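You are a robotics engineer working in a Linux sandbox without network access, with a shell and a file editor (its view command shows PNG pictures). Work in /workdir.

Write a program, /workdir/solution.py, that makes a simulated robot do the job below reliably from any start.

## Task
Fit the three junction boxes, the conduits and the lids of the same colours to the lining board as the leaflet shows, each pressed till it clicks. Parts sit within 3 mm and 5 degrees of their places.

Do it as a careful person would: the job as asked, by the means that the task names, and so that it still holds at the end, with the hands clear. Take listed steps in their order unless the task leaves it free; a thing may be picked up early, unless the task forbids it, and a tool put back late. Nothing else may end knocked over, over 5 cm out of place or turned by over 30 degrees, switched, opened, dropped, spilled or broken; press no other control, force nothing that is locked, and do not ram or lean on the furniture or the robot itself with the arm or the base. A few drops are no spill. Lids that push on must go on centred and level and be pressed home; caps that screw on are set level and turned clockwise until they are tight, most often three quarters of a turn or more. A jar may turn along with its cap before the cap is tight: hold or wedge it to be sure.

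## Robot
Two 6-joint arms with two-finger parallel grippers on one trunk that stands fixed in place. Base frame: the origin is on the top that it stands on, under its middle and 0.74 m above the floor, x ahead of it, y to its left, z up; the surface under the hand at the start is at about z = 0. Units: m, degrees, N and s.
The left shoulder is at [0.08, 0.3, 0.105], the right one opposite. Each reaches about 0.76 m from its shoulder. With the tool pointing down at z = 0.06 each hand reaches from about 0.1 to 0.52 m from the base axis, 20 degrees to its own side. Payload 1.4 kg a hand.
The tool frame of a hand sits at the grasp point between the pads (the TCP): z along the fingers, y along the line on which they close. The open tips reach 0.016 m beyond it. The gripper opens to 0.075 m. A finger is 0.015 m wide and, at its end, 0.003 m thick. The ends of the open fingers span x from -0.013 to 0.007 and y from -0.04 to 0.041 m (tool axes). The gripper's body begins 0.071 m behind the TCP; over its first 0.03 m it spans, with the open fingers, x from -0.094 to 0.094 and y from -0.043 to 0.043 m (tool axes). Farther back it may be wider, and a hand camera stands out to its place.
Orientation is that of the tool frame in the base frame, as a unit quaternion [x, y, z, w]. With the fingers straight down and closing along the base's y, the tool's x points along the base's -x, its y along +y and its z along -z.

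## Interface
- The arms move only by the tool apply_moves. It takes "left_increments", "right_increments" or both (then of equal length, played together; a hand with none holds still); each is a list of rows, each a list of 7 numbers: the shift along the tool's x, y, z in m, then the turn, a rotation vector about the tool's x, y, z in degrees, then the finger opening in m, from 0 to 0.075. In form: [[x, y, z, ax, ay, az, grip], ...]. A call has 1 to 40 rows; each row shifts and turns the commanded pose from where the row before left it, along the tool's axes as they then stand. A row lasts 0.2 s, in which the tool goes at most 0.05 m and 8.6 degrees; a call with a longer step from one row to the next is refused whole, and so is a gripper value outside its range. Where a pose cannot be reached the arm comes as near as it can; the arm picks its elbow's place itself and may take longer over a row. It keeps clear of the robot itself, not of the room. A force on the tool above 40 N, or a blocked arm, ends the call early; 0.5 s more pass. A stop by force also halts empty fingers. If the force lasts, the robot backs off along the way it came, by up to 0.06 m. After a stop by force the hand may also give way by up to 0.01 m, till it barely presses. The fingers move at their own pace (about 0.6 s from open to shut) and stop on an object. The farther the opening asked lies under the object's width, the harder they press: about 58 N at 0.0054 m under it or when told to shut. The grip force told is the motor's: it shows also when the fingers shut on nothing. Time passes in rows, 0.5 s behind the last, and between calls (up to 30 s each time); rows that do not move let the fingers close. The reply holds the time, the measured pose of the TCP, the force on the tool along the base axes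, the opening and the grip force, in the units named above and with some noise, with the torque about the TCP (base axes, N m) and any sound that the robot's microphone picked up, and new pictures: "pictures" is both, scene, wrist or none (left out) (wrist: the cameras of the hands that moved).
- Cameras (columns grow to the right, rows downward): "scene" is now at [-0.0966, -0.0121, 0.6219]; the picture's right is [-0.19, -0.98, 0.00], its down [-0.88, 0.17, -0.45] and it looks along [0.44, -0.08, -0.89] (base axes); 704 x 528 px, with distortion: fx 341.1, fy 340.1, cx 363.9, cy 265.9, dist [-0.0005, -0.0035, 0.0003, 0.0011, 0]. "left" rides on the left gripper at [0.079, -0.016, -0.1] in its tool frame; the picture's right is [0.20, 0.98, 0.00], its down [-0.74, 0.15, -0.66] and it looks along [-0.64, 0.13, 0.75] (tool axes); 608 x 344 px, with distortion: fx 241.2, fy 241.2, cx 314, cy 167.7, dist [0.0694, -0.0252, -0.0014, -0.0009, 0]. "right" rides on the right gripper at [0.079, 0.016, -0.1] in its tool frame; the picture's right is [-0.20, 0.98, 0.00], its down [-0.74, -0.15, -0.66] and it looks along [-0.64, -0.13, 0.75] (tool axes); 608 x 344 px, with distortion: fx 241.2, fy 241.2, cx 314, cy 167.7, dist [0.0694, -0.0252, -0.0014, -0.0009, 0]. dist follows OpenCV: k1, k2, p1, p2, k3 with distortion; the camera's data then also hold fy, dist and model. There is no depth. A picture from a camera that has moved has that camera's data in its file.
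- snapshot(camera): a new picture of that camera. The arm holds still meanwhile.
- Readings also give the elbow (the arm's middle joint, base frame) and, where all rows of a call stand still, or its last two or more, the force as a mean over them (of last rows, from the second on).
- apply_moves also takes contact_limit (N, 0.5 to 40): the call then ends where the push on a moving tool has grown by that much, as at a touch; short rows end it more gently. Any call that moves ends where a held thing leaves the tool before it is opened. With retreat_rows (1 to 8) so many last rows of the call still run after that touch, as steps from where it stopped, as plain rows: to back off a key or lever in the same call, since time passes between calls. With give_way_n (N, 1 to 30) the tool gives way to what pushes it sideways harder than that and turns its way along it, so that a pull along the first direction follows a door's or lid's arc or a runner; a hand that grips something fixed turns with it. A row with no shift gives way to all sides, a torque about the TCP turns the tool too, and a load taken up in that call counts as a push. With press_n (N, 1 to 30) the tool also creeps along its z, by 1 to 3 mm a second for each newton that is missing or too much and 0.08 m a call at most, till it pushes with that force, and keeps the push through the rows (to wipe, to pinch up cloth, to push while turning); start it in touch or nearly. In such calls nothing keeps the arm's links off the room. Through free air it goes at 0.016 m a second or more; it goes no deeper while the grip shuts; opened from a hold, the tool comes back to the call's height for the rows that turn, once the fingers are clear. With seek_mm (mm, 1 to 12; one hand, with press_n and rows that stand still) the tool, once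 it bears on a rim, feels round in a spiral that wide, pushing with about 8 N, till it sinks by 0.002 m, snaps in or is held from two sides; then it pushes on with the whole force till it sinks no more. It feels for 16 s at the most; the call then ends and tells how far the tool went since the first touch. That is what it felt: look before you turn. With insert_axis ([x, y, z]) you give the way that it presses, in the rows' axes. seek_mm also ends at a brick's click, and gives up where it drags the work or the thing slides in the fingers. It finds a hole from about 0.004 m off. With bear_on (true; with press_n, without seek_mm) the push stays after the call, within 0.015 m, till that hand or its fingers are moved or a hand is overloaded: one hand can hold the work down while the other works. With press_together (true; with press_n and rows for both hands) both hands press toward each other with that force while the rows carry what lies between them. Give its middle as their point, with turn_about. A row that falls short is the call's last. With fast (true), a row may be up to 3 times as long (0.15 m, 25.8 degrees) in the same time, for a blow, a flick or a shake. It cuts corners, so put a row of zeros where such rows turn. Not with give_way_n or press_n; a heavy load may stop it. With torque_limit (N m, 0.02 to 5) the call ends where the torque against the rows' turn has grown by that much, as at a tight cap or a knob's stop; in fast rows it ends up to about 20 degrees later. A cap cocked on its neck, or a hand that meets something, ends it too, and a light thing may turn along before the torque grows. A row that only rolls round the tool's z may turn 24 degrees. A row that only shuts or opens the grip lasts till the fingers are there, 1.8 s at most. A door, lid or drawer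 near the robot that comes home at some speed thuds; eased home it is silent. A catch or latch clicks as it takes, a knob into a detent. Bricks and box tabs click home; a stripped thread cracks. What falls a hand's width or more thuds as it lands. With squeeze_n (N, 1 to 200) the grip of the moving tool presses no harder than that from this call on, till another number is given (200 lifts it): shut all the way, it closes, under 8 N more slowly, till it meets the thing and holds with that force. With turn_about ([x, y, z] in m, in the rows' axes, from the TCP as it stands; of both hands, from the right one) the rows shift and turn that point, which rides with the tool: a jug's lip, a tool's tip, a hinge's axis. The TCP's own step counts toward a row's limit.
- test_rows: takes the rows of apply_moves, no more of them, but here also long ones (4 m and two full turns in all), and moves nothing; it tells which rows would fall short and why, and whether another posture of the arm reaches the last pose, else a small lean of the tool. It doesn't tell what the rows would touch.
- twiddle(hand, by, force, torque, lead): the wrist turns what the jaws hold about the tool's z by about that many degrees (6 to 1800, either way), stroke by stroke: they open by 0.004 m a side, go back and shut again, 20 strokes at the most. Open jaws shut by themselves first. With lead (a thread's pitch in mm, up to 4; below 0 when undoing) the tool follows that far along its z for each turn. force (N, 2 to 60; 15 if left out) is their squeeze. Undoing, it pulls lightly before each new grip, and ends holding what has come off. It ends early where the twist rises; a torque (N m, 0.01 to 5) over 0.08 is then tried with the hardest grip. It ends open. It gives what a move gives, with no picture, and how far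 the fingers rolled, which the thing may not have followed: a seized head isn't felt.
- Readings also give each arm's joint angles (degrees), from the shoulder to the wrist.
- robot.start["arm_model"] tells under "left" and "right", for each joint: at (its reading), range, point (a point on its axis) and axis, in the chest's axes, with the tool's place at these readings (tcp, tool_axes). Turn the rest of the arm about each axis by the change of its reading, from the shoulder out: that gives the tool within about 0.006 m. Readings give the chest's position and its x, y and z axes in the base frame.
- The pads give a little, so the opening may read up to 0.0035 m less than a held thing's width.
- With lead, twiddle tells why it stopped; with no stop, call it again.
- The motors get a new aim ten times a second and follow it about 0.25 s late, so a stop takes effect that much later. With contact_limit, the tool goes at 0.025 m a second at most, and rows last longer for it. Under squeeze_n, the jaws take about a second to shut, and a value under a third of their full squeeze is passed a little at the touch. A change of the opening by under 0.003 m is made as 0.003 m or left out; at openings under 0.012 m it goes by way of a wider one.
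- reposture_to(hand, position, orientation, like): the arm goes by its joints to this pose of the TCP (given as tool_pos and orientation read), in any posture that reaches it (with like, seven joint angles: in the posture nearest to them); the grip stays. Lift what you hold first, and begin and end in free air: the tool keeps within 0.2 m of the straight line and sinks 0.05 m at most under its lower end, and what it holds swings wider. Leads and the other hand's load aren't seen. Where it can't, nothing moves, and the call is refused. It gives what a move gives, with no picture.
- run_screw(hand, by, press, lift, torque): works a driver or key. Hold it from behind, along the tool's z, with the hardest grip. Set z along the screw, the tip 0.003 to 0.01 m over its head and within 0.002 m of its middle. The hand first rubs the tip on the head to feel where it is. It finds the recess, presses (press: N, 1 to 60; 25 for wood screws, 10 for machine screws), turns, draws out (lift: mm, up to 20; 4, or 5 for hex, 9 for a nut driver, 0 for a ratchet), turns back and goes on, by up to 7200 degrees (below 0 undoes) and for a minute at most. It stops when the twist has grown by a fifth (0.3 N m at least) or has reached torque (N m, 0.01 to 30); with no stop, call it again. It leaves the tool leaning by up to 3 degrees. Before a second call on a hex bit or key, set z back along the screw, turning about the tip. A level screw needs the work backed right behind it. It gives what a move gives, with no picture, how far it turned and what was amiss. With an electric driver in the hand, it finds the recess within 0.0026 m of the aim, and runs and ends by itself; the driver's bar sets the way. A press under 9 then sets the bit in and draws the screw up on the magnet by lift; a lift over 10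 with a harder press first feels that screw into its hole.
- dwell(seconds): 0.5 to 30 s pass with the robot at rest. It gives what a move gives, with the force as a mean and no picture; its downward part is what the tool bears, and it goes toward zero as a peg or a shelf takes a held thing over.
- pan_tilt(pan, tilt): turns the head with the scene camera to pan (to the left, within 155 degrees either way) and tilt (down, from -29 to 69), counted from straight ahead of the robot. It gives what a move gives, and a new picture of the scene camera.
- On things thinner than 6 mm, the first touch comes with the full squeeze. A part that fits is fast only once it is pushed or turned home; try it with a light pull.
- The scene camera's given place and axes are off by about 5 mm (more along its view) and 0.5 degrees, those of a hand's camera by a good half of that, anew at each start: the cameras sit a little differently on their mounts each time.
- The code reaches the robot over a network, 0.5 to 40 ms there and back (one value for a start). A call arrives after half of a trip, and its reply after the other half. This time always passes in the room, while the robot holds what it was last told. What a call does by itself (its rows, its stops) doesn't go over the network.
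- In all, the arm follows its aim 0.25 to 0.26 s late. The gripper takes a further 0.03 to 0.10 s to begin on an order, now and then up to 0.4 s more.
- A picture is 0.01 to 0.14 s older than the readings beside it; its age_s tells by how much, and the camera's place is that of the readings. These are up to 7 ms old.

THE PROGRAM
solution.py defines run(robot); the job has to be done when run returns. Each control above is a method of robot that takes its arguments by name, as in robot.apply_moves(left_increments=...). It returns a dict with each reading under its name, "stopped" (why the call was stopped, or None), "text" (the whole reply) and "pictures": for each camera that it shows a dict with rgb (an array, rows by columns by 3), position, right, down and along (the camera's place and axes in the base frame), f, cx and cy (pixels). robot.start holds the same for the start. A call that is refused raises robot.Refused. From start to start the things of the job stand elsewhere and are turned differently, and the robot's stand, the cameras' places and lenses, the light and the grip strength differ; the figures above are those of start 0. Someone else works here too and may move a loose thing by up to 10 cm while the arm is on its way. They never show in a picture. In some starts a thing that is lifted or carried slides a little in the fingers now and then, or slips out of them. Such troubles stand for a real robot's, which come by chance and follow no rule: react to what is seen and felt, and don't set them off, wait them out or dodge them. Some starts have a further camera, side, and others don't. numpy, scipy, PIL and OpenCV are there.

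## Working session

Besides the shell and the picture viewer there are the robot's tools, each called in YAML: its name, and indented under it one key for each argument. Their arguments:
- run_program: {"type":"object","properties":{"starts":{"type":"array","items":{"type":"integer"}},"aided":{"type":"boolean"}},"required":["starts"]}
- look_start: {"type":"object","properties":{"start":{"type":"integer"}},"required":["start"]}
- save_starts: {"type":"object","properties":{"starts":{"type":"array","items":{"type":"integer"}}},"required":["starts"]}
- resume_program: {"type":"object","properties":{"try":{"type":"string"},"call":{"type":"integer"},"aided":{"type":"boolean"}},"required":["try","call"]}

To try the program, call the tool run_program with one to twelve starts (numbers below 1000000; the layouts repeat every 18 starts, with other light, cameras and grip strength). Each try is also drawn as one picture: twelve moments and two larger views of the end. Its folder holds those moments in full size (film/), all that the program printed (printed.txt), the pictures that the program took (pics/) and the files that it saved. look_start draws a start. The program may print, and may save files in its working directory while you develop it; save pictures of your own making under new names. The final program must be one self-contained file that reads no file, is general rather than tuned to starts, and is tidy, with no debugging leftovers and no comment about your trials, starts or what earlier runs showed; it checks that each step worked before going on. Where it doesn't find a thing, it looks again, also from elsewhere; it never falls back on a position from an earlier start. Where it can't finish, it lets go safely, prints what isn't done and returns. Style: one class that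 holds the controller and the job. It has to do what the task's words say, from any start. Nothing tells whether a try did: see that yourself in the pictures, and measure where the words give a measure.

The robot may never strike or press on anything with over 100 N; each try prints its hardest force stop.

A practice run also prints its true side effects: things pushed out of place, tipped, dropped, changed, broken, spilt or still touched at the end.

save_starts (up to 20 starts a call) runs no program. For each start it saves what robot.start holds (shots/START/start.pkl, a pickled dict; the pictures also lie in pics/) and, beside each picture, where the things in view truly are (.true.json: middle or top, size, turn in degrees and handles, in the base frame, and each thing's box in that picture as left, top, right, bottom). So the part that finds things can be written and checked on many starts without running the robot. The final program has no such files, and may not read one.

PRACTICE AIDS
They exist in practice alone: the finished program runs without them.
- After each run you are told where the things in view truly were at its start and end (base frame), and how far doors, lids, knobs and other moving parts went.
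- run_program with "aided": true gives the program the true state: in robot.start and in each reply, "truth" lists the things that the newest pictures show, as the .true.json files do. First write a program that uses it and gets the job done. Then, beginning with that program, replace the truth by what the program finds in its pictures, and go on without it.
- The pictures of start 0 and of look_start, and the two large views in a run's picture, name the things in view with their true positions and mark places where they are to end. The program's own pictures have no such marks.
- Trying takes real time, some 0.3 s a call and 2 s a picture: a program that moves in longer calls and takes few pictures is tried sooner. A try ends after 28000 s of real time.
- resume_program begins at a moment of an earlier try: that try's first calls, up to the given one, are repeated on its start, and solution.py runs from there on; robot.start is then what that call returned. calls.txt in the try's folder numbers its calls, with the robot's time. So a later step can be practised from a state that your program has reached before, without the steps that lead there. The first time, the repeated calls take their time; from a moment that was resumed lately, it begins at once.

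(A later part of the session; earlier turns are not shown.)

```bash
cd /workdir && cat src/c_vision.py src/d_head.py
```

```text
# ---------------------------------------------------------------- pictures
# A scene is a list of (model, pose in the camera's frame); the thing sought comes first.


def prepare(shot, camera):
    """A picture with its lens data and, for each material, how much each pixel looks like it."""
    rgb = shot['rgb'].astype(np.float32)
    level = np.log(cv2.GaussianBlur(rgb, (0, 0), 0.8) + 6)
    level[..., 0] += 0.08 * ramp(rgb[..., 0], 244, 254) * (rgb[..., 1] < 200)
    red, blue, light = level[..., 0] - level[..., 1], level[..., 2] - level[..., 1], level.mean(2)
    exposed = (light > 3.5) & (light < 5.5)
    for radius in (0.25, 0.15, 0.08, 0.06):
        grey = exposed & (np.hypot(red, blue) < radius)
        if grey.any():
            red, blue = red - np.median(red[grey]), blue - np.median(blue[grey])
    looks = np.zeros((8,) + light.shape, np.float32)
    looks[ORANGE] = np.maximum(ramp(red, 0.32, 0.45), ramp(red + 0.6 * blue, 0.09, 0.17) * ramp(red, 0.12, 0.22))
    looks[ORANGE] *= ramp(-blue - 0.25 * red, 0, 0.06)
    looks[BLUE] = ramp(blue - red, 0.2, 0.45) * ramp(blue, 0.08, 0.2)
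    looks[GREEN] = ramp(-red, 0.12, 0.35) * ramp(-blue, 0.05, 0.2)
    looks[WOOD] = ramp(red - blue, 0.08, 0.25) * ramp(red, -0.1, 0) * ramp(-blue - 0.25 * red, -0.06, 0) * (1 - looks[ORANGE])
    looks[DARK] = 1.6 * ramp(-light, -5.1, -3.5)
    axes, _, back = np.linalg.svd(np.array([shot['right'], shot['down'], shot['along']]).T)
    given = shift(*shot['position'])
    given[:3, :3] = axes @ back
    lens = np.array([[shot['f'], 0, shot['cx']], [0, shot.get('fy', shot['f']), shot['cy']], [0, 0, 1.0]])
    return SimpleNamespace(camera=camera, given=given, lens=lens, distortion=np.array(shot.get('dist', [0.0] * 5), float),
                           size=np.array(light.shape[::-1]), looks=looks, light=light, warmth=red - blue,
                           sharp=np.log(cv2.GaussianBlur(rgb, (0, 0), 0.6) + 20))


def project(picture, points):
    k1, k2, p1, p2, k3 = picture.distortion.tolist()
    depth = np.maximum(points[..., 2], 1e-3)
    x, y = points[..., 0] / depth, points[..., 1] / depth
    r = np.minimum(x * x + y * y, 3.0)
    gain = 1 + r * (k1 + r * (k2 + r * k3))
    x, y = x * gain + 2 * p1 * x * y + p2 * (r + 2 * x * x), y * gain + p1 * (r + 2 * y * y) + 2 * p2 * x * y
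    return np.stack([x, y], -1) * picture.lens.diagonal()[:2] + picture.lens[:2, 2]


def rays(picture, pixels):
    pixels = np.asarray(pixels, float).reshape(-1, 1, 2)
    flat = cv2.undistortPoints(pixels, picture.lens, picture.distortion).reshape(-1, 2)
    return np.c_[flat, np.ones(len(flat))]


def inside(picture, pixels, border=0):
    return ((pixels > border) & (pixels < picture.size - 1 - border)).all(-1)


def sample(image, pixels):
    return cv2.remap(image, pixels.astype(np.float32), None, cv2.INTER_LINEAR, borderMode=cv2.BORDER_REPLICATE)


def disc(width):
    return cv2.getStructuringElement(cv2.MORPH_ELLIPSE, (width, width))


def ridges(light, cell):
    """How much each cell of a plan view looks like a light strip no wider than a conduit."""
    return ramp(cv2.morphologyEx(light, cv2.MORPH_TOPHAT, disc(2 * round(0.015 / cell) + 1)), 0.03, 0.15)


def plan_view(pictures, height, cell, area=TABLE):
    """A grid over the table at this height, and a function that resamples one image a picture on it."""
    grid = np.stack(np.meshgrid(np.arange(*area[0], cell), np.arange(*area[1], cell), height, indexing='ij'), -1)[:, :, 0]
    pixels = [project(picture, move(inv(picture.pose), grid)) for picture in pictures]
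    off_centre = np.array([abs(2 * at / picture.size - 1).max(-1) for picture, at in zip(pictures, pixels)])

    def resample(images):
        layers = np.array([sample(image.astype(np.float32), at) for image, at in zip(images, pixels)])
        return np.take_along_axis(layers, off_centre.argmin(0)[None], 0)[0] * (off_centre.min(0) < 0.99)

    return grid, resample


def best_overlay(views, grid, patches, headings):
    """Score and pose at which weighted rectangles (view, weight, x0, x1, y0, y1) cover the most of plan views."""
    cell, best = 1000 * (grid[1, 0, 0] - grid[0, 0, 0]), (-np.inf, None)
    radius = int(np.hypot(*abs(np.array(patches)[:, 2:].reshape(-1, 2, 2)).max((0, 2))) / cell) + 1
    offsets = np.c_[np.mgrid[-radius:radius + 1, -radius:radius + 1].reshape(2, -1).T * cell, np.zeros((2 * radius + 1) ** 2)]
    for heading in headings:
        x, y, _ = move(rz(-heading), offsets).T.reshape(3, 2 * radius + 1, -1)
        kernels = np.zeros((len(views),) + x.shape, np.float32)
        for view, weight, x0, x1, y0, y1 in patches:
            kernels[view] += weight * ramp(np.minimum(x - x0, x1 - x), -cell / 2, cell / 2) * ramp(np.minimum(y - y0, y1 - y), -cell / 2, cell / 2)
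        score = sum(cv2.filter2D(view, -1, kernel, borderType=cv2.BORDER_CONSTANT) for view, kernel in zip(views, kernels))
        score /= np.maximum(kernels, 0).sum()
        if score.max() > best[0]:
            best = score.max(), shift(*grid.reshape(-1, 3)[score.argmax()]) @ rz(heading)
    return best


def cast(scene, directions):
    """Depth, material, surface normal and scene index of what each ray meets first."""
    count = len(directions)
    depth, material = np.full(count, 9.0), np.full(count, BACKGROUND)
    normal, which = np.zeros((count, 3)), np.full(count, -1)
    units = directions / norm(directions)[:, None]
    for index, (model, pose) in enumerate(scene):
        middle = move(pose, model.corners.mean(0))[0]
        near = np.flatnonzero(norm(np.cross(units, middle)) < norm(move(pose, model.corners) - middle).max())
        normals = model.planes[:, :3] @ pose[:3, :3].T
        slope = (directions[near] @ normals.T + 1e-12).astype(np.float32)
        reach = (normals @ pose[:3, 3] - model.planes[:, 3]).astype(np.float32) / slope
        entries = np.where(slope < 0, reach, np.float32(-9))
        enter = np.maximum.reduceat(entries, model.first, axis=1)
        leave = np.minimum.reduceat(np.where(slope > 0, reach, np.float32(9)), model.first, axis=1)
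        enter[(enter >= leave) | (enter < 0.005)] = 9
        hit = enter.min(1) < depth[near]
        solid, near = enter[hit].argmin(1), near[hit]
        face = np.where(model.owner == solid[:, None], entries[hit], -9).argmax(1)
        depth[near], material[near], normal[near], which[near] = enter[hit].min(1), model.materials[solid], normals[face], index
    return depth, material, normal, which


def render(picture, scene, cell=4):
    """Coarse images of the depth, the material and the scene index that the picture should show."""
    grid = np.mgrid[0:picture.size[0]:cell, 0:picture.size[1]:cell].T
    depth, material, _, which = cast(scene, rays(picture, grid + (cell - 1) / 2))
    return [cv2.resize(image.reshape(grid.shape[:2]).astype(np.float32), tuple(picture.size), interpolation=cv2.INTER_NEAREST)
            for image in (depth, material, which)]


def visible_edges(picture, scene, most=1500):
    """Points on the first model's edges that should show, with the materials on both sides of them."""
    model, pose = scene[0]
    points, eye = move(pose, model.points), inv(pose)[:3, 3] - model.points
    left, right = (eye * model.left).sum(1) > 0, (eye * model.right).sum(1) > 0
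    rounded = (model.left * model.right).sum(1) > 0.9
    pixels = project(picture, points)
    shown = np.flatnonzero(np.where(rounded, left != right, left | right) & inside(picture, pixels, 3)
                           & (norm(points[:, :2]) < 1.7 * points[:, 2]))
    if len(shown) < 10:
        return None
    shown = shown[np.linspace(0, len(shown) - 1, min(most, len(shown))).astype(int)]
    points, pixels = points[shown], pixels[shown]
    along = project(picture, points + 1e-4 * model.tangents[shown] @ pose[:3, :3].T) - pixels
    along /= norm(along)[:, None] + 1e-12
    across = along @ [[0, 1], [-1, 0]]
    probes = pixels + np.array([-1.6, -0.05, 0.05, 1.6])[:, None, None] * across
    depth, material, normal, which = (a.reshape(4, -1, *a.shape[1:]) for a in cast(scene, rays(picture, probes)))
    nearest = depth[1:3].min(0) - points[:, 2]
    keep = (nearest > -0.0015) & (nearest < 0.002) & (which[1:3] == 0).any(0)
    keep &= (material[1] != material[2]) | ((normal[1] * normal[2]).sum(1) < 0.8) | (abs(depth[1] - depth[2]) > 0.004)
    keep &= (material[0] == material[1]) & (material[2] == material[3]) & (material[1:3] != DARK).any(0)
    if keep.sum() < 10:
        return None
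    return SimpleNamespace(points=model.points[shown[keep]], pixels=pixels[keep], along=along[keep], across=across[keep],
                           behind=material[0, keep], ahead=material[3, keep])


def match_edges(picture, edges, reach):
    """For each edge point, how far across it the picture's best edge lies, and how good that is."""
    steps = np.arange(-reach - 2, reach + 2.01, 0.5)
    pixels = edges.pixels[:, None] + steps[:, None] * edges.across[:, None]
    profile = sum(sample(picture.sharp, pixels + k * edges.along[:, None]) for k in (-1.5, 0, 1.5)) / 3
    slope = norm(profile[:, 5:-3] - profile[:, 3:-5])
    looks, rows = np.array([sample(image, pixels) for image in picture.looks]), np.arange(len(pixels))
    behind, ahead = looks[edges.behind, rows], looks[edges.ahead, rows]
    change = (behind - ahead)[:, :-8] - (behind - ahead)[:, 8:]
    crease = np.where(edges.behind[:, None] <= WOOD, 0.5 * np.minimum(behind[:, :-8], behind[:, 8:]), 0.5)
    unmarked = (edges.behind == edges.ahead) | (np.minimum(edges.behind, edges.ahead) > DARK)
    quality = np.where(unmarked[:, None], crease, ramp(change, 0, 0.67)) * slope / (slope + 0.08) * ramp(slope, 0.015, 0.04)
    quality *= np.exp(-0.5 * (steps[4:-4] / reach) ** 2)
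    quality = quality[:, 1:-1] * (slope[:, 1:-1] >= slope[:, :-2]) * (slope[:, 1:-1] > slope[:, 2:])
    best = quality.argmax(1)
    before, at, after = (slope[rows, best + k] for k in range(3))
    refinement = 0.25 * np.clip((before - after) / np.minimum(before - 2 * at + after, -1e-6), -1, 1)
    return steps[best + 5] + refinement, quality[rows, best]


def align(picture, scene, doubt, count=1500):
    """Coarse pose of the first model: a random search for where its outline meets changes of material."""
    (model, prior), rng = scene[0], np.random.default_rng(0)
    steps = rng.multivariate_normal(np.zeros(6), doubt, 3 * count)
    best, weights = np.zeros(6), inv(doubt)
    uncovered = (render(picture, scene[1:])[1] != DARK).astype(np.float32)
    for number, width in enumerate((10, 7, 5, 3)):
        edges = visible_edges(picture, [(model, prior @ twist(best))] + scene[1:] * (number > 0))
        if edges is None:
            break
        material = np.minimum(edges.behind, edges.ahead)
        odds = (edges.behind != edges.ahead) * ((material <= WOOD) + 2.0 * (material < WOOD))
        if np.count_nonzero(odds) < 10:
            break
        chosen = rng.choice(len(odds), min(np.count_nonzero(odds), 250), replace=False, p=odds / odds.sum())
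        outward = 0.7 * width * edges.across[chosen] * np.where(edges.behind == material, 1, -1)[chosen, None]
        steps[0] = best
        pixels = project(picture, move(prior @ twist(steps), edges.points[chosen]).astype(np.float32))
        contrast = np.zeros(pixels.shape[:2])
        for kind in set(material[chosen]):
            image, mine = cv2.GaussianBlur(picture.looks[kind], (0, 0), 0.6 * width), material[chosen] == kind
            contrast[:, mine] = sample(image, pixels[:, mine] - outward[mine]) - sample(image, pixels[:, mine] + outward[mine])
        score = (contrast * inside(picture, pixels) * sample(uncovered, pixels)).mean(1) - 0.002 * (steps @ weights * steps).sum(1)
        elite = steps[np.argsort(-score)[:count // 30]]
        best = elite[0]
        steps = rng.choice(elite, count) + rng.multivariate_normal(np.zeros(6), 0.3 * np.cov(elite.T) + 0.002 * doubt, count)
    return prior @ twist(best)


def track(picture, scene, doubt, start=None, reaches=(6, 4, 2.5, 2)):
    """Fine pose of the first model by a robust fit of its edges, with its covariance and the share that fits."""
    (model, prior), weights = scene[0], inv(doubt)
    pose = prior if start is None else start
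    for reach in reaches:
        edges = visible_edges(picture, [(model, pose)] + scene[1:])
        if edges is None:
            return SimpleNamespace(pose=prior, doubt=doubt, fit=0.0, count=0)
        offset, quality = match_edges(picture, edges, reach)
        goal = edges.pixels + offset[:, None] * edges.across
        for scale in (reach / 2, reach / 3.5, max(reach / 6, 0.5)):
            nudged = pose @ twist(np.r_[np.zeros((1, 6)), 1e-5 * np.eye(6)])
            misses = ((goal - project(picture, move(nudged, edges.points))) * edges.across).sum(-1)
            miss, slopes = misses[0], (misses[0] - misses[1:]) / 1e-5
            weighted = slopes * quality / (1 + (miss / scale) ** 2) ** 2 / (1 + scale) ** 2
            information = weighted @ slopes.T + weights
            pose = pose @ twist(np.linalg.solve(information, weighted @ miss - weights @ between(prior, pose)))
    fit = np.mean((abs(miss) < 1) & (quality > 0.1))
    return SimpleNamespace(pose=pose, doubt=inv(information), fit=fit, count=len(miss))


# ---------------------------------------------------------------- the job

WIDEST = 0.075
TUCKED, PARKED = (-15, 85, 70, 0, 0), (38, 50, 75, 0, 0)
FRICTION = np.array([0.2, 0.65, -0.7, 0.7, 0.5, 0.45])
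STIFFNESS = np.array([80, 80, 80, 10, 10, 10])  # N m per radian
# The errors of a camera's place: joint offsets, base offset, offset on the hand, and a part that changes with posture.
ARM_DOUBT = np.diag(np.r_[np.square([2, 2.5, 2.5, 3.5, 2.5, 3.5]), np.square([0.006, 0.006, 0.002]),
                          spread(2, 1.5).diagonal(), spread(2.5, 0.5).diagonal()])
DOUBTS = {'left': ARM_DOUBT, 'right': ARM_DOUBT,
          'scene': np.diag(np.r_[np.zeros(9), spread((4, 4, 7), 0.5).diagonal(), spread(1, 0.25).diagonal()])}
ON_TABLE = spread((8, 8, 0.3), (0.1, 0.1, 8))
IN_FINGERS = spread((2, 0.4, 2), (0.3, 1.5, 0.3))
FIXED = spread(0.01, 0.001)


class Setback(Exception):
    """A step did not work as planned."""


class Fitter:
    """Finds the parts, carries them to the board, presses them home and checks them."""

    def __init__(self, robot):
        self.robot, self.reply = robot, robot.start
        self.aim = {hand: self.reading(hand) for hand in SIDE}
        self.opening = dict.fromkeys(SIDE, WIDEST)
        self.mount = {hand: inv(self.aim[hand]) @ prepare(robot.start['pictures'][hand], hand).given for hand in SIDE}
        self.fingers = {hand: inv(self.mount[hand]) for hand in SIDE}
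        self.error = {camera: np.zeros(21) for camera in ('scene', *SIDE)}
        self.doubt = dict(DOUBTS)
        self.last_place = dict.fromkeys(self.error, np.eye(4))
        self.calibrated, self.parked, self.snaps = set(), set(), 0
        self.board, self.rack, self.leaflet, self.stand = (
            SimpleNamespace(name=name, model=model(), pose=None, doubt=ON_TABLE, holder=None)
            for name, model in (('board', board_model), ('rack', rack_model), ('leaflet', leaflet_model), ('stand', stand_model)))
        self.stand.pose = np.eye(4)
        self.parts = make_parts()

    # ------------------------------------------------------------ where things are

    def reading(self, hand):
        turned = Rotation.from_quat(self.reply[hand + '_orientation']).as_rotvec()
        return twist(np.r_[self.reply[hand + '_tool_pos'], turned])

    def joints(self, hand):
        return inverse(hand, self.reading(hand))

    def camera_pose(self, camera, given, error):
        """Where a camera that is read to be at `given` truly is, with these errors."""
        offset = twist(error[..., 9:15] + error[..., 15:])
        if camera not in SIDE:
            return given @ offset
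        joints = inverse(camera, given @ inv(self.mount[camera])) + error[..., :6]
        return shift(*error[..., 6:9].T) @ forward(camera, joints) @ offset @ inv(self.fingers[camera])

    def tool_offset(self, hand):
        return twist(self.error[hand][9:15] + self.error[hand][15:])

    def tool_pose(self, hand, joints=None):
        """The true pose of the tool at these joint readings."""
        joints, error = self.joints(hand) if joints is None else joints, self.error[hand]
        return shift(*error[6:9]) @ forward(hand, joints + error[:6]) @ self.tool_offset(hand)

    def joints_for(self, hand, tool):
        """The joint readings at which the tool truly has this pose."""
        error = self.error[hand]
        return inverse(hand, shift(*-error[6:9]) @ tool @ inv(self.tool_offset(hand))) - error[:6]

    def standing(self, without=None):
        """Everything whose place is known and that no hand holds."""
        return [thing for thing in (self.board, self.rack, self.leaflet, self.stand, *self.parts)
                if thing.pose is not None and thing.holder is None and thing is not without]

    def arms(self, pictures):
        """The links of the arms that did not take these pictures."""
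        return [SimpleNamespace(model=model, pose=pose) for hand in SIDE if hand != pictures[0].camera
                for model, pose in zip(LINKS, links(hand, self.joints(hand)))]

    def load(self, hand):
        return next((part for part in self.parts if part.holder == hand), None)

    # ------------------------------------------------------------ looking

    def take_picture(self, camera):
        picture = prepare(self.robot.snapshot(camera=camera)['pictures'][camera], camera)
        distance, angle = apart(self.last_place[camera], picture.given)
        kept = np.r_[np.ones(15), np.full(6, 0.98 * np.exp(-distance / 0.25 - angle / 60))]
        self.error[camera], self.doubt[camera] = self.error[camera] * kept, self.doubt[camera] * np.outer(kept, kept)
        self.doubt[camera][15:, 15:] += (1 - kept[-1] ** 2) * DOUBTS[camera][15:, 15:]
        self.last_place[camera] = picture.given
        picture.pose = self.camera_pose(camera, picture.given, self.error[camera])
        return picture

    def scene(self, picture, without=None):
        """The models that may hide something in this picture."""
        scene, hand = [(thing.model, inv(picture.pose) @ thing.pose) for thing in self.standing(without)], picture.camera
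        if hand in SIDE:
            tool, part = self.fingers[hand], self.load(hand)
            scene += [(finger_model(round(1000 * self.reply[hand + '_finger_gap'])), tool), (PALM, tool)]
            if part is not None and part is not without:
                scene.append((part.model, tool @ inv(part.grasp)))
        return scene

    def sight(self, picture, thing, turns=rz([0]), least=0.45):
        """Fit a standing thing's model to a picture, and correct both its pose and the camera's by what is seen."""
        camera = picture.camera
        error, doubt = self.error[camera], self.doubt[camera]
        expected = inv(self.camera_pose(camera, picture.given, error + np.r_[np.zeros((1, 21)), 1e-5 * np.eye(21)])) @ thing.pose
        slopes = between(expected[0], expected[1:]).T / 1e-5
        total, others = slopes @ doubt @ slopes.T + thing.doubt, self.scene(picture, thing)
        rough = align(picture, [(thing.model, expected[0])] + others, total + spread(4, 0.5))
        fits = [track(picture, [(thing.model, expected[0] @ guess)] + others, carried(total, inv(guess)), rough @ guess)
                for guess in turns]
        best = int(np.argmax([found.fit for found in fits]))
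        found, guess = fits[best], turns[best]
        if found.fit < least or found.count < 40:
            return False
        gain, pose = doubt @ slopes.T @ inv(total), thing.pose
        for _ in range(3):
            miss = between(inv(self.camera_pose(camera, picture.given, error)) @ pose, found.pose @ inv(guess))
            error, pose = error + gain @ miss, pose @ twist(thing.doubt @ inv(total) @ miss)
        self.error[camera], self.doubt[camera] = error, doubt - gain @ (total - carried(found.doubt, guess)) @ gain.T
        thing.pose, picture.pose = pose @ guess, self.camera_pose(camera, picture.given, error)
        return True

    def sight_fingers(self, picture):
        """Measure where the fingers are in their camera's view; the camera is least sure along that view."""
        hand = picture.camera
        model, nominal = finger_model(round(1000 * self.reply[hand + '_finger_gap'])), inv(self.mount[hand])
        scene, doubt = [(model, nominal), (PALM, nominal)], carried(spread((2.5, 2.5, 6), 0.3), self.mount[hand])
        found = max((track(picture, scene, doubt, shift(z=depth) @ nominal, (10, 6, 4, 2.5, 2))
                     for depth in (-0.008, 0, 0.008)), key=lambda found: found.fit)
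        if found.fit > 0.55:
            self.fingers[hand] = found.pose
        return found.fit > 0.55

    def sight_load(self, picture, part):
        """Correct how a part sits in the hand: the pads centre and square it, but it can slide and swivel between them."""
        tool, fits = self.fingers[picture.camera], []
        scene = [(part.model, tool @ inv(part.taken))] + self.scene(picture, part)
        doubt = carried(IN_FINGERS, part.taken) + spread(0, (0, 0, part.spin))
        for slip in (np.eye(4), ry(-7), ry(7), shift(z=0.006), shift(0.005), shift(-0.005), ry(-15), ry(15)):
            fits.append(track(picture, scene, doubt * (4 if fits else 1), tool @ slip @ inv(part.grasp), (10, 6, 4, 2.5, 2)))
            if fits[-1].fit > 0.68:
                break
        found = max(fits, key=lambda found: found.fit + 0.04 * (found is fits[0]))
        if found.fit < 0.45:
            return False
        part.grasp = inv(found.pose) @ tool
        return True
```

```bash
cd /workdir && cat src/e_survey.py src/f_motion.py
```

```text
    # ------------------------------------------------------------ finding things

    def survey(self):
        """Park both arms and find everything loose with the head camera."""
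        self.park()
        pictures = [self.turn_head(pan) for pan in (38, -38, 0)]
        if self.board.pose is None and not self.find_board(pictures):
            return False
        for picture in pictures:
            self.sight(picture, self.board)
        loose = [part for part in self.parts if not part.fitted]
        for part in loose:
            part.pose = None
        self.find_leaflet(pictures)
        self.find_rack(pictures)
        for part in loose:
            if part.material in COLOURS:
                self.find_coloured(pictures, part)
        self.find_conduits(pictures, [part for part in loose if part.kind == 'conduit'])
        return True

    def turn_head(self, pan):
        self.robot.pan_tilt(pan=pan, tilt=55)
        self.reply = self.robot.dwell(seconds=0.5)
        return self.take_picture('scene')

    @staticmethod
    def best_picture(pictures, pose):
        """The picture that shows this pose nearest to its middle."""
        places = np.array([(inv(picture.pose) @ pose)[:3, 3] for picture in pictures])
        return pictures[np.argmax(places[:, 2] / norm(places))]

    def find_board(self, pictures):
        """The board is a wooden rectangle with three holes and a coloured label beside each."""
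        grid, resample = plan_view(pictures, BOARD_TOP, 0.006)
        patches = [(WOOD, -1, -135, 135, -220, 220), (WOOD, 2, -115, 115, -200, 200)]
        for colour, (x, y) in HOLES.items():
            label = np.sign(y) * 173
            patches += [(WOOD, -3, x - 24, x + 24, y - 24, y + 24), (colour, 20, x - 20, x + 20, label - 6, label + 6)]
        views = [resample([picture.looks[material] for picture in pictures]) for material in range(WOOD + 1)]
        self.board.pose = best_overlay(views, grid, patches, range(0, 360, 5))[1]
        self.board.doubt = spread((12, 12, 0.01), (0.001, 0.001, 3))
        if not self.sight(pictures[-1], self.board):
            self.board.pose = None
            return False
        self.board.doubt = FIXED
        return True

    def hidden(self, pictures, resample, things):
        """Plan view of where these things cover the table."""
        return resample([render(picture, [(thing.model, inv(picture.pose) @ thing.pose) for thing in things], 2)[2] >= 0
                         for picture in pictures])

    def find_leaflet(self, pictures):
        """The leaflet is told by its drawings of the boxes, which lie at two heights."""
        views, patches = [], []
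        for height, x, half, places in ((0.225, 29, 8, (21, -82, -182)), (0.177, 3, 12, (55, -45, -146))):
            grid, resample = plan_view(pictures, height, 0.004)
            for colour, y in zip(COLOURS, places):
                patches += [(len(views), weight, x - r, x + r, y - r, y + r) for weight, r in ((1.2, half), (-0.2, 2 * half))]
                views.append(resample([picture.looks[colour] for picture in pictures]))
        score, pose = best_overlay(views, grid, patches, range(-40, 41, 2))
        self.leaflet.score = score
        if score > 0.3:
            self.leaflet.pose = shift(z=-height) @ pose

    def find_rack(self, pictures):
        """The rack is the wood that is left over."""
        grid, resample = plan_view(pictures, 0.01, 0.004)
        free = 1 - self.hidden(pictures, resample, self.standing(self.rack))
        wood = resample([picture.looks[WOOD] for picture in pictures]) * free
        tubes = ridges(resample([picture.light for picture in pictures]), 0.004) * (1 - wood) * free
        patches = [(0, 2, -42, 42, -88, 88), (0, -1, -60, 60, -105, 105), (1, 0.6, -42, 42, -88, 88)]
        score, pose = best_overlay([wood, tubes], grid, patches, range(-90, 90, 3))
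        self.rack.score = score
        if score > 0.3:
            self.rack.pose, self.rack.doubt = shift(z=-0.01) @ pose, spread((4, 4, 0.1), (0.1, 0.1, 1.5))
            self.sight(self.best_picture(pictures, self.rack.pose), self.rack, least=0.3)

    def find_coloured(self, pictures, part):
        """Put a box or lid on the unclaimed blob of its colour that its outline covers best."""
        colour, cell, best = part.material, 0.002, 0
        grid, resample = plan_view(pictures, 0.0, cell)
        own = cv2.morphologyEx(resample([picture.looks[colour] for picture in pictures]), cv2.MORPH_CLOSE, disc(13))
        unclear = resample([np.maximum(picture.looks[:WOOD].sum(0), ramp(-picture.light, -3.6, -3.2)) for picture in pictures])
        claimed = [thing for thing in self.standing() if thing is self.leaflet or getattr(thing, 'material', None) == colour]
        evidence = (own - 1 + np.maximum(own, unclear)) * (1 - self.hidden(pictures, resample, claimed + self.arms(pictures)))
        _, _, stats, centres = cv2.connectedComponentsWithStats((evidence > 0).astype(np.uint8))
        for column, row in centres[1:][stats[1:, cv2.CC_STAT_AREA] * cell ** 2 > 0.001].astype(int):
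            spot = shift(*grid[row, column])
            eye = self.best_picture(pictures, spot).pose[:3, 3]
            window = np.s_[max(row - 60, 0):row + 60, max(column - 60, 0):column + 60]
            for pose in spot @ rz(np.arange(0, 90, 10)) @ shift(z=part.rest):
                corners = move(pose, part.model.corners)
                shadow = (eye + (corners - eye) * eye[2] / (eye[2] - corners[:, 2:]))[:, :2]
                middle, outline = shadow.mean(0), np.zeros((101, 101), np.float32)
                cv2.fillConvexPoly(outline, cv2.convexHull(((shadow - middle) / cell + 50.5)[:, ::-1].astype(np.int32)), 1)
                score = cv2.filter2D(evidence[window], -1, outline, borderType=cv2.BORDER_CONSTANT)
                if score.max() > max(best, 0.4 * outline.sum()):
                    offset = (grid[window].reshape(-1, 3)[score.argmax(), :2] - middle) * (1 - pose[2, 3] / eye[2])
                    best, part.pose = score.max(), shift(*offset) @ pose
        if best:
            part.doubt = spread((3, 3, 0.3), (0.1, 0.1, 6))
            self.sight(self.best_picture(pictures, part.pose), part, part.turns, 0.3)
            part.doubt = ON_TABLE

    def find_conduits(self, pictures, parts):
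        """Conduits are grey ridges that are lighter than the table beside them; the longest is taken first."""
        height, cell = 0.016, 0.003
        grid, resample = plan_view(pictures, height, cell)
        light = resample([picture.light for picture in pictures])
        grey = 1 - resample([np.minimum(picture.looks[:WOOD + 1].sum(0), 1) for picture in pictures])
        on_rack = cv2.erode(self.hidden(pictures, resample, [thing for thing in self.standing() if thing is self.rack]), disc(5))
        covered = self.hidden(pictures, resample, self.standing(self.rack) + self.arms(pictures))
        evidence = (2 * np.maximum(ridges(light, cell), on_rack) * grey - 1) * (1 - covered)
        evidence[(light == 0) | (np.hypot(grid[..., 0], abs(grid[..., 1]) - 0.3) > 0.72)] = -1
        for part in sorted(parts, key=lambda part: -part.length):
            half = 500 * part.length
            patches = [(0, 1, -half, half, -4, 4), (1, -0.5, half + 5, half + 35, -4, 4), (1, -0.5, -half - 35, -half - 5, -4, 4)]
            score, pose = best_overlay([evidence, np.maximum(evidence, 0)], grid, patches, range(0, 180, 3))
            part.score = score
            if score > 0.15:
                local = move(inv(pose), grid)
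                evidence[(abs(local[..., 0]) < part.length / 2 + 0.01) & (abs(local[..., 1]) < 0.012)] = -0.5
                part.pose = pose
                self.lay_down(part, self.best_picture(pictures, pose).pose[:3, 3], 0.005)

    def lay_down(self, part, eye, above):
        """Slide a conduit along the lines of sight till it rests on the table or the rack."""
        places = np.linspace(-0.5, 0.5, 41) * part.length
        seen = move(part.pose, np.outer(places, (1, 0, 0)))
        heights = np.full(len(places), part.rest)
        for _ in range(2):
            points = eye + (seen - eye) * ((heights + above - eye[2]) / (seen[:, 2] - eye[2]))[:, None]
            props = np.full(len(places), part.rest)
            if self.rack.pose is not None:
                x, y, _ = abs(move(inv(self.rack.pose), points)).T
                props += (y < 0.088) * (x < 0.04) * np.where(x > 0.024, 0.012, 0.003)
            slopes = np.linspace(-0.25, 0.25, 101)
            middles = (props - np.outer(slopes, places)).max(1)
            best = np.argmin(middles + 1e-4 * abs(slopes))
            heights = middles[best] + slopes[best] * places
        along = points[-1] - points[0]
        part.pose = shift(*points[20, :2], heights[20]) @ rz(np.degrees(np.arctan2(along[1], along[0]))) @ ry(-np.degrees(slopes[best]))
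        part.doubt = spread((8, 6, 4), (0.01, 3, 3)) if props.max() > part.rest else spread((8, 6, 0.7), (0.01, 0.5, 3))

    # ------------------------------------------------------------ moving

    def play(self, hand, poses, **options):
        """Lead an arm's aim through these poses; False if the robot stopped on the way."""
        rows = []
        for pose in poses:
            step = between(self.aim[hand], pose)
            offset, turned = step[:3].round(4), np.degrees(step[3:]).round(1)
            self.aim[hand] = self.aim[hand] @ twist(np.r_[offset, np.radians(turned)])
            rows.append([*offset.tolist(), *turned.tolist(), self.opening[hand]])
        for first in range(0, len(rows), 40):
            self.reply = self.robot.apply_moves(**{hand + '_increments': rows[first:first + 40]}, pictures='none', **options)
            self.snaps += sum(self.reply.get('heard', '').count(sound) for sound in ('snap', 'click'))
            if self.reply['stopped']:
                self.aim[hand] = self.reading(hand)
                return False
        return True

    def follow(self, hand, waypoints, step=0.035, **options):
        """Turn the joints evenly from each waypoint to the next."""
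        path, poses = [inverse(hand, self.aim[hand]), *waypoints], []
        if np.isnan(path).any():
            raise Setback('a pose is out of reach')
        for a, b in zip(path, path[1:]):
            fine = forward(hand, np.linspace(a, b, 21))
            distance, angle = apart(fine[:-1], fine[1:])
            count = int(20 * max(distance.max() / step, angle.max() / 8)) + 1
            poses += list(forward(hand, np.linspace(a, b, count + 1)[1:])) + [fine[-1]] * (count > 1)
        return self.play(hand, poses, **options)

    def glide(self, hand, *tools, step=0.01):
        """Move the tool straight from pose to pose, leading each joint by as much as its friction holds it back."""
        stops, waypoints = [self.tool_pose(hand), *tools], []
        for a, b in zip(stops, stops[1:]):
            count = int(apart(a, b)[0] / step) + 1
            path = self.joints_for(hand, a @ twist(np.linspace(0, 1, count + 1)[:, None] * between(a, b)))
            waypoints += list(path[1:] + abs(FRICTION) * np.tanh((path[1:] - path[0]) / 0.15))
        return self.follow(hand, waypoints)

    def settle(self, hand, tool):
        """Bring the tool exactly to a nearby pose in free air: a fading shake frees the joints from their friction."""
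        goal = self.joints_for(hand, tool)
        fade = np.linspace(2, 0, 11) * (-1) ** np.arange(11)
        for _ in range(3):
            if not self.follow(hand, [goal, *(goal + np.outer(fade, FRICTION))]):
                raise Setback('the arm was stopped')
            self.aim[hand] = self.reading(hand)
            distance, angle = apart(self.tool_pose(hand), tool)
            if distance < 0.0012 and angle < 0.4:
                return

    def bear_down(self, hand, tool, point, force, sway=0.0):
        """Aim the soft joints so that, at this pose, they push a point straight down; the push may sway as it fades."""
        fade = sway * np.linspace(1, 0, 13 if sway else 2)
        phase = np.arange(len(fade)) * np.pi / 2.5
        swayed = shift(*point) @ shift(0.004 * fade * np.cos(phase), 0.004 * fade * np.sin(phase)) @ rz(2.5 * fade * np.sin(0.7 * phase + 1))
        joints, nudges = self.joints_for(hand, tool), np.degrees(1e-4) * np.eye(6)
        levers = (move(self.tool_pose(hand, joints + nudges) @ inv(tool), point[None])[:, 0, 2] - point[2]) / 1e-4
        path = self.joints_for(hand, swayed @ shift(*-point) @ tool) - np.degrees(force * levers / STIFFNESS)
        path += np.outer(2 * fade * (-1) ** np.arange(len(fade)), FRICTION)
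        return self.follow(hand, np.clip(path, LOWEST, HIGHEST))

    def set_fingers(self, hand, opening):
        self.opening[hand] = float(np.clip(opening, 0, WIDEST))
        self.play(hand, [self.aim[hand]] * 3)

    def room(self, hand, joints, gap, things, load=None, most=0.03):
        """How far the arm, the hand and its load stay from these things, for each row of joint angles."""
        spheres, tools = hand_spheres(hand, gap), self.tool_pose(hand, joints)
        room = np.minimum(clearance(things, move(tools, spheres[:, :3]), spheres[:, 3], most),
                          clearance(things, arm_spheres(hand, joints + self.error[hand][:6]), 0.045, most))
        if load is not None:
            points = move(tools @ inv(load.grasp), load.model.points[::len(load.model.points) // 120])
            upper_arm = move(inv(links(hand, joints)[0]), points)
            room = np.minimum(room, np.minimum(clearance(things, points, 0, most), norm(upper_arm[..., :2]).min(-1) - 0.045))
        return room

    def travel(self, hand, goal):
        """Go to these joint angles by the lowest of some arches that keeps clear of everything."""
        if hand in self.parked:
            self.parked.remove(hand)
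            self.follow(hand, [np.r_[self.joints(hand)[0], TUCKED], np.r_[goal[0], TUCKED]])
        start, choices = self.joints(hand), []
        arches = sorted(((a, b) for a in (0, 6, 14, 25) for b in (0, 6, 14, 25)), key=sum)
        routes = [[raised(start, a)] * (a > 0) + [raised(goal, b)] * (b > 0) + [goal] for a, b in arches]
        routes += [[raised(start, a), np.r_[start[0], TUCKED[:4], start[5]], np.r_[goal[0], TUCKED[:4], goal[5]], raised(goal, a), goal]
                   for a in (12, 0)]
        for route in routes:
            path = np.vstack([np.linspace(a, b, int(abs(b - a).max() / 3) + 3) for a, b in zip([start] + route, route)])
            room = self.room(hand, path, self.reply[hand + '_finger_gap'], self.standing(), self.load(hand))
            gone = np.r_[0, np.cumsum(norm(np.diff(forward(hand, path)[:, :3, 3], axis=0)))]
            needed = np.minimum(0.028, np.minimum(room[0] + 0.3 * gone, room[-1] + 0.3 * (gone[-1] - gone)) - 0.003)
            choices.append(((needed - room).max(), route))
            if choices[-1][0] <= 0:
                break
        if not self.follow(hand, min(choices, key=lambda choice: choice[0])[1]):
            raise Setback('the arm was stopped')

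    def park(self, hands=tuple(SIDE)):
        """Fold arms away to the rear, where they hide nothing and are in nobody's way."""
        for hand in hands:
            if hand not in self.parked:
                self.travel(hand, np.r_[self.joints(hand)[0], TUCKED])
                self.follow(hand, [np.r_[137 * SIDE[hand], TUCKED], np.r_[137 * SIDE[hand], PARKED]])
                self.parked.add(hand)

    def viewpoint(self, hand, point, roll=0.0):
        """Joint angles from which a hand's camera sees this point from well above everything."""
        base = shift(0.06, 0.3 * SIDE[hand])
        x, y = point[:2] - base[:2, 3]
        radii = np.clip(np.hypot(x, y) - 0.12, 0.2, 0.42) - np.arange(0, 0.2, 0.02)
        tools = base @ rz(np.degrees(np.arctan2(y, x))) @ shift(radii[:, None], 0, 0.17) @ ry(-np.arange(0, 41, 4)) @ rz(roll) @ DOWN
        joints = self.joints_for(hand, tools).reshape(-1, 6)
        joints = joints[slack(joints) > 4]
        return joints[np.argmax(self.room(hand, joints, WIDEST, self.standing(), most=0.05).round(3))]

    def take_up(self, hand):
        """Make this the working arm; the first time, learn its errors from some views of the board."""
        self.park([other for other in SIDE if other != hand])
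        if hand in self.calibrated:
            return
        seen, fingers_seen = 0, False
        for y, roll in ((0, 0), (-0.12, 35), (0.12, -35), (0, 20), (0.12, 0), (-0.12, 0)):
            self.travel(hand, self.viewpoint(hand, move(self.board.pose, np.array([0, y, 0]))[0], roll))
            picture = self.take_picture(hand)
            fingers_seen = fingers_seen or self.sight_fingers(picture)
            seen += self.sight(picture, self.board)
            if seen == 3:
                self.calibrated.add(hand)
                return
        raise Setback("the hand's camera does not find the board")
```

```bash
cd /workdir && cat src/g_plan.py src/h_handle.py; echo ------; cat dev/z_dev.py; echo ------; cat dev/r1.py; echo -----; cat dev/r2.py
```

```text
    # ------------------------------------------------------------ planning

    def seat(self, part):
        return self.board.pose @ part.seat

    @staticmethod
    def backed_off(tool, distance):
        """The tool moved as nearly upward as it can with a part between its fingers."""
        up = np.array([0, 0, 1]) - tool[..., 2:3, 1] * tool[..., :3, 1]
        return shift(*np.moveaxis(distance * up / norm(up)[..., None], -1, 0)) @ tool

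    def rate(self, hand, part, site):
        """For each grasp of a part: what it costs to hold the part so at this site, and which of its like turns is best."""
        tools = site @ part.alike[:, None] @ part.grasps
        stack = self.joints_for(hand, np.array([self.backed_off(tools, lift) for lift in (0, 0.006, 0.02, part.hover)]))
        spare, cost = slack(stack).min(0), np.full(tools.shape[:2], np.inf)
        able = spare > 2
        if able.any():
            room = self.room(hand, stack[:, able], part.width + 0.005, self.standing(part))
            _, shoulder, elbow, pitch, side, _ = stack[0, able].T
            lean = 180 - shoulder - elbow - pitch
            cost[able] = (2 * ramp(-spare[able], -12, -2) ** 2 + 4 * ramp(-room[1:].min(0), -0.01, 0) ** 2 + 20 * ramp(-room.min(0), -0.001, 0.002)
                          + ((lean - 10) / 30) ** 2 + (side / 30) ** 2 + 2 * ramp(-elbow, -75, -35) ** 2)
        cost += (part.grasps[:, 0, 3] / 0.04) ** 2 * (part.kind == 'conduit')
        return SimpleNamespace(site=site, cost=cost.min(0), turn=part.alike[cost.argmin(0)])

    def free_sites(self, part):
        """Poses on the table between the arms where a part can be put down to be taken anew."""
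        headings = np.arange(0, 360, 45) if part.kind == 'box' else np.arange(0, 180, 45) if part.kind == 'conduit' else [0]
        x, y = np.mgrid[0.1:0.5:0.02, -0.5:0.51:0.05].reshape(2, -1)
        sites = (shift(x, y, part.rest)[:, None] @ rz(headings))
        things = self.standing(part)
        points = move(shift(z=0.001) @ sites, part.model.points[::len(part.model.points) // 60])
        free = clearance(things, points, 0, table=False).min(1)
        order = np.argsort(abs(y) - 8 * free)
        chosen = []
        for index in order[free[order] > 0.012]:
            if len(chosen) < 4 and all(np.hypot(x[index] - x[other], y[index] - y[other]) > 0.08 for other in chosen):
                chosen.append(index)
        return sites[chosen].reshape(-1, 4, 4)

    def plan(self, part):
        """The cheapest way to carry a part to its seat, or to a site from where that goes better."""
        def best_carry(source, target):
            costs = {hand: source[hand].cost + target[hand].cost for hand in SIDE}
            hand = min(SIDE, key=lambda hand: costs[hand].min())
            index = costs[hand].argmin()
            return SimpleNamespace(cost=costs[hand][index], hand=hand, grasp=part.grasps[index], turn=source[hand].turn[index],
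                                   target=target[hand].site @ target[hand].turn[index], final=target is seat)

        here, seat = ({hand: self.rate(hand, part, site) for hand in SIDE} for site in (part.pose, self.seat(part)))
        best = best_carry(here, seat)
        if best.cost > min(seat[hand].cost.min() for hand in SIDE) + min(here[hand].cost.min() for hand in SIDE) + 3:
            for site in self.free_sites(part):
                there = {hand: self.rate(hand, part, site) for hand in SIDE}
                carry = best_carry(here, there)
                carry.cost += best_carry(there, seat).cost + 1.5
                best = min(best, carry, key=lambda carry: carry.cost)
        if best.cost > 40:
            raise Setback('no hand can take it there')
        return best

    # ------------------------------------------------------------ handling

    def inspect(self, hand, part):
        """Look at a loose part with the hand's camera."""
        return self.sight(self.take_picture(hand), part, part.turns)

    def opening_for(self, hand, part, tool):
        """An opening that leaves the fingers as far from the part as from its neighbours."""
        joints = self.joints_for(hand, np.array([self.backed_off(tool, lift) for lift in (0.006, 0.02, part.hover)]))
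        room = self.room(hand, joints, part.width, self.standing(part)).min()
        return part.width + np.clip(room, 0.005, 0.018)

    def fetch(self, part):
        """Pick a part up; returns the plan for carrying it."""
        carry = self.plan(part)
        for _ in range(4):
            hand, expected = carry.hand, part.pose @ carry.turn @ carry.grasp
            self.take_up(hand)
            self.opening[hand] = WIDEST
            self.travel(hand, raised(self.joints_for(hand, self.backed_off(expected, part.hover)), 6))
            if not self.inspect(hand, part):
                raise Setback('it is not where it was seen')
            carry = self.plan(part)
            if carry.hand == hand:
                break
        tool = part.pose @ carry.turn @ carry.grasp
        self.opening[hand] = self.opening_for(hand, part, tool)
        self.travel(hand, self.joints_for(hand, self.backed_off(tool, part.hover)))
        if not self.inspect(hand, part):
            raise Setback('it is not where it was seen')
        tool = part.pose @ carry.turn @ carry.grasp
        self.settle(hand, self.backed_off(tool, part.hover))
        self.glide(hand, tool)
        if apart(self.tool_pose(hand), tool)[0] > 0.009:
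            raise Setback('the fingers met something')
        self.set_fingers(hand, 0)
        if abs(self.reply[hand + '_finger_gap'] - part.width + 0.001) > 0.004:
            raise Setback('the fingers missed it')
        part.holder = hand
        part.grasp = part.taken = carry.grasp @ twist(between(tool, self.tool_pose(hand)) * (1, 0, 1, 0, 1, 0))
        self.glide(hand, shift(z=0.8 * part.hover) @ self.tool_pose(hand))
        return carry

    def line_up(self, hand, part, pose):
        """Bring a held part exactly to a pose over the board, looking at both."""
        for _ in range(4):
            picture = self.take_picture(hand)
            if not self.sight_load(picture, part):
                raise Setback('it is not seen in the hand')
            self.sight(picture, self.board)
            distance, angle = apart(self.tool_pose(hand) @ inv(part.grasp), pose)
            if distance < 0.0008 and angle < 0.5:
                return
            self.settle(hand, pose @ part.grasp)

    def press(self, hand, force=32):
        """Push straight down, harder and harder, till something snaps home; then ease off. True if it snapped."""
        start, snaps, depth = self.aim[hand], self.snaps, 0.0
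        while depth < 0.08 and self.snaps == snaps:
            missing = force - self.reply[hand + '_force'][2]
            depth += np.clip(missing / 1500, 0.003, 0.012)
            if missing < 2 or not self.play(hand, [shift(z=-depth) @ start] * 3):
                break
        self.follow(hand, [inverse(hand, start)], 0.015)
        return self.snaps > snaps

    def let_go(self, hand, part):
        tool = self.tool_pose(hand)
        part.holder, part.pose = None, tool @ inv(part.grasp)
        self.set_fingers(hand, self.opening_for(hand, part, tool))
        self.glide(hand, self.backed_off(self.tool_pose(hand), part.hover))

    def set_down(self, hand, part, site):
        self.travel(hand, self.joints_for(hand, shift(z=0.03) @ site @ part.grasp))
        if not self.sight_load(self.take_picture(hand), part):
            raise Setback('it is not seen in the hand')
        self.settle(hand, shift(z=0.012) @ site @ part.grasp)
        self.glide(hand, shift(z=-0.004) @ site @ part.grasp, step=0.004)
        self.let_go(hand, part)
        part.pose = site

    def insert(self, hand, part, seat):
        self.travel(hand, self.joints_for(hand, shift(z=0.8 * part.hover) @ seat @ part.grasp))
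        for _ in range(3):
            self.line_up(hand, part, shift(z=part.entry + 0.008) @ seat)
            self.glide(hand, seat @ part.grasp, step=0.003)
            if self.press(hand):
                break
            self.glide(hand, shift(z=part.entry + 0.012) @ self.tool_pose(hand))
        self.let_go(hand, part)

    def fit(self, part):
        for _ in range(4):
            carry = self.fetch(part)
            if carry.final:
                self.insert(carry.hand, part, carry.target)
                self.check(carry.hand, part)
                return
            self.set_down(carry.hand, part, carry.target)

    def check(self, hand, part):
        picture = self.take_picture(hand)
        self.sight(picture, self.board)
        part.doubt = spread(3, 3)
        self.sight(picture, part)
        part.fitted = True

------

# ---- dev logging
import pickle,time
np.set_printoptions(precision=2,suppress=True,linewidth=200)
_log=open('log.txt','w');T0=time.time()
def log(*a): print(*a,file=_log,flush=True)
def xyz(T): return np.r_[T[:3,3]*1000,Rotation.from_matrix(T[:3,:3]).as_euler('xyz',degrees=True)].round(1)
class Spy:
    def __init__(s,r): s.r=r;s.start=r.start;s.n=0;s.shot=None;s.F=[];s.np=0
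    def __getattr__(s,k):
        def f(**kw):
            s.n+=1;r=getattr(s.r,k)(**kw)
            if k=='snapshot': s.shot=r['pictures'][kw['camera']];s.truth=r.get('truth');s.np+=1
            else:
                ex={a:b for a,b in r.items() if a not in s.start and a!='truth' and 'joints allow' not in a and 'mean' not in a and 'stop' not in a}
                if kw.get('left_increments') or kw.get('right_increments'): s.last=[r[h+'_force'] for h in SIDE if h+'_increments' in kw][0];s.F.append(s.last)
                if ex or r['stopped']: log('   #%d'%s.n,k,{a:b for a,b in kw.items() if 'incr' not in a and a!='pictures'},'STOP' if r['stopped'] else '',r['stopped'] or '',ex)
            return r
        return f
class Dev(Fitter):
    shots=[]
    def take_picture(s,camera):
        p=super().take_picture(camera);p.id=len(s.shots)
        s.shots.append(dict(shot={k:v for k,v in s.robot.shot.items() if k!='rgb'},jpg=cv2.imencode('.png',s.robot.shot['rgb'])[1],camera=camera,call=s.robot.n,truth=s.robot.truth,state=s.state(),notes=[]))
        return p
    def state(s):
        import copy
        return copy.deepcopy(dict(things={t.name:{k:v for k,v in vars(t).items() if k in('pose','doubt','holder','grasp','taken','fitted')} for t in [s.board,s.rack,s.leaflet]+s.parts},
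            me={k:getattr(s,k) for k in('error','doubt','last_place','mount','fingers','calibrated','parked','opening','aim')},reply={k:v for k,v in s.reply.items() if k not in('pictures','truth')}))
    def sight(s,p,t,*a,**k):
        before=t.pose;c=p.pose;LAST.clear();r=super().sight(p,t,*a,**k)
        f=max(LAST,key=lambda f:f.fit) if LAST else None
        log('  pic%d #%d sight'%(p.id,s.robot.n),t.name,r,'fit',' '.join('%.2f'%x.fit for x in LAST),f and f.count,'moved',xyz(inv(before)@t.pose),'cam',xyz(inv(c)@p.pose))
        s.shots[p.id]['notes'].append((t.name,f and f.pose,r));return r
    def sight_load(s,p,t):
        g=t.grasp;LAST.clear();r=super().sight_load(p,t)
        f=max(LAST,key=lambda f:f.fit+0.04*(f is LAST[0]));log('  pic%d load'%p.id,r,'fit',' '.join('%.2f'%x.fit for x in LAST),f.count,'in tool',xyz(inv(t.grasp)@t.taken));s.shots[p.id]['notes'].append((t.name,f.pose,r));return r
    def sight_fingers(s,p):
        LAST.clear();r=super().sight_fingers(p);f=max(LAST,key=lambda f:f.fit);log('  pic%d fingers fit %.2f'%(p.id,f.fit),f.count,xyz(s.mount[p.camera]@s.fingers[p.camera]));s.shots[p.id]['notes'].append(('fingers',f.pose,r));return r
    def settle(s,h,T,*a,**k):
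        n=s.robot.n;super().settle(h,T,*a,**k);log('  settle',s.robot.n-n,'err',xyz(shift(*(s.tool_pose(h)-T)[:3,3]))[:3],'%.2f'%apart(s.tool_pose(h),T)[1])
    def glide(s,h,*a,**k):
        T=a[-1];r=super().glide(h,*a,**k);log('  #%d glide'%s.robot.n,r,'err',xyz(shift(*(s.tool_pose(h)-T)[:3,3]))[:3],'%.2f'%apart(s.tool_pose(h),T)[1],'F',s.reply[h+'_force']);return r
    def press(s,h,*a,**k):
        s.robot.F.clear();r=super().press(h,*a,**k);p=s.load(h)
        log('  #%d press'%s.robot.n,a,k,r,p and xyz(inv(s.seat(p))@s.tool_pose(h)@inv(p.grasp)),'F',s.robot.F);return r
    def set_fingers(s,h,o):
        super().set_fingers(h,o);log('  #%d fingers'%s.robot.n,round(o,4),s.reply[h+'_finger_gap'],s.reply[h+'_grip_force'])
    def plan(s,p):
        t=time.time();c=super().plan(p);q=s.joints_for(c.hand,p.pose@c.turn@c.grasp)
        log(' plan',p.name,c.hand,'final' if c.final else 'stage %s'%xyz(c.target),'cost %.1f'%c.cost,'q',q.round(0),'->',s.joints_for(c.hand,c.target@c.grasp).round(0),'%.1fs'%(time.time()-t));return c
    def check(s,h,p):
        r=super().check(h,p);log(' CHECK',p.name,r,xyz(inv(s.seat(p))@p.pose@inv(min(p.alike,key=lambda A:apart(s.seat(p)@A,p.pose)[1]))),'t',s.reply['t'],'real %.0f'%(time.time()-T0));return r
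    def save(s): pickle.dump(s.shots,open('shots.pkl','wb'))
LAST=[];_track=track
def track(*a,**k):
    r=_track(*a,**k);LAST.append(r);return r
def restore(F,path,pic):
    st=pickle.load(open('/workdir/runs/'+path+'/shots.pkl','rb'))[pic]['state']
    for t in [F.board,F.rack,F.leaflet]+F.parts: vars(t).update(st['things'][t.name])
    vars(F).update(st['me'])
def resumed(robot,run,pic):
    st=pickle.load(open('/workdir/shots/13/start.pkl','rb'))
    S=Spy(robot);S.start=st;F=Dev(S);restore(F,run,pic);F.reply=dict(F.reply,**{k:v for k,v in pickle.load(open('/workdir/runs/'+run+'/shots.pkl','rb'))[pic]['state']['reply'].items()});return F
------
def run(robot):
    F=Dev(Spy(robot))
    try:
        F.survey()
        for part in F.parts[:3]: F.fit(part)
        for part in F.parts[3:6]:
            c=F.plan(part);h=c.hand;F.take_up(h);F.opening[h]=WIDEST
            q=F.joints_for(h,F.backed_off(part.pose@c.turn@c.grasp,part.hover))
            for d in (14,6,0): F.travel(h,raised(q,d));F.take_picture(h)
        for part in F.parts[6:]: F.fit(part)
        F.park()
    except Setback as e: log('SETBACK',e);print('SETBACK',e)
    finally: F.save()
-----
def run(robot):
    F=resumed(robot,'014_start27',11);h='right';part=F.parts[0];seat=F.seat(part)
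    g=min(part.grasps,key=lambda g:apart(g,part.grasp)[1]);part.taken=part.grasp=g
    def off(): return inv(seat)@F.tool_pose(h)@inv(part.grasp)
    def show(tag):
        r=F.reply;log(tag,'t',r['t'],'part',xyz(off()),'F',r[h+'_force'],'T',r[h+'_torque'])
    def lift(S): Fitter.glide(F,h,S@shift(z=0.022)@part.grasp)
    def feel(S,r,f,amp,n=22):
        t=np.linspace(0,1,n);ph=np.arange(n)*2*np.pi/7;e=np.minimum(np.minimum(1,0.3+2*t),4*(1-t))
        P=S@shift(r*e*np.cos(ph),r*e*np.sin(ph),0.010)@rz(2*e*np.sin(0.7*ph));tool=S@shift(z=0.01)@part.grasp;point=S[:3,3]
        q=F.joints_for(h,tool);lev=(move(F.tool_pose(h,q+np.degrees(1e-4)*np.eye(6))@inv(tool),point[None])[:,0,2]-point[2])/1e-4
        F.follow(h,F.joints_for(h,P@part.grasp)-np.degrees(f*lev/STIFFNESS)+np.outer(amp*e*(-1)**np.arange(n),FRICTION));show('   feel %s %s %s'%(r,f,amp))
    F.sight_load(F.take_picture(h),part);Fitter.settle(F,h,seat@shift(z=0.02)@part.grasp);F.sight(F.take_picture(h),F.board)
    for r,f,amp in ((0.007,3,0),(0.012,4,0),(0.007,3,1.2)):
      for dx,dy,yaw in ((0,0,0),(3,0,0),(-5,0,0),(0,-4,0),(0,5,0),(3,3,2)):
        S=seat@shift(dx/1000,dy/1000)@rz(yaw);lift(S);log('off',dx,dy,yaw);Fitter.glide(F,h,S@shift(z=0.011)@part.grasp,step=0.004);feel(S,r,f,amp)
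        if F.snaps: break
    S=seat@shift(0.003,0.003)@rz(2);lift(S);Fitter.glide(F,h,S@shift(z=0.010)@part.grasp,step=0.004);show('off seek')
    F.play(h,[F.aim[h]]*2,press_n=18,seek_mm=7,insert_axis=(-F.aim[h][2,:3]).tolist());show('seek');log(F.reply['text'])
    F.save()
```

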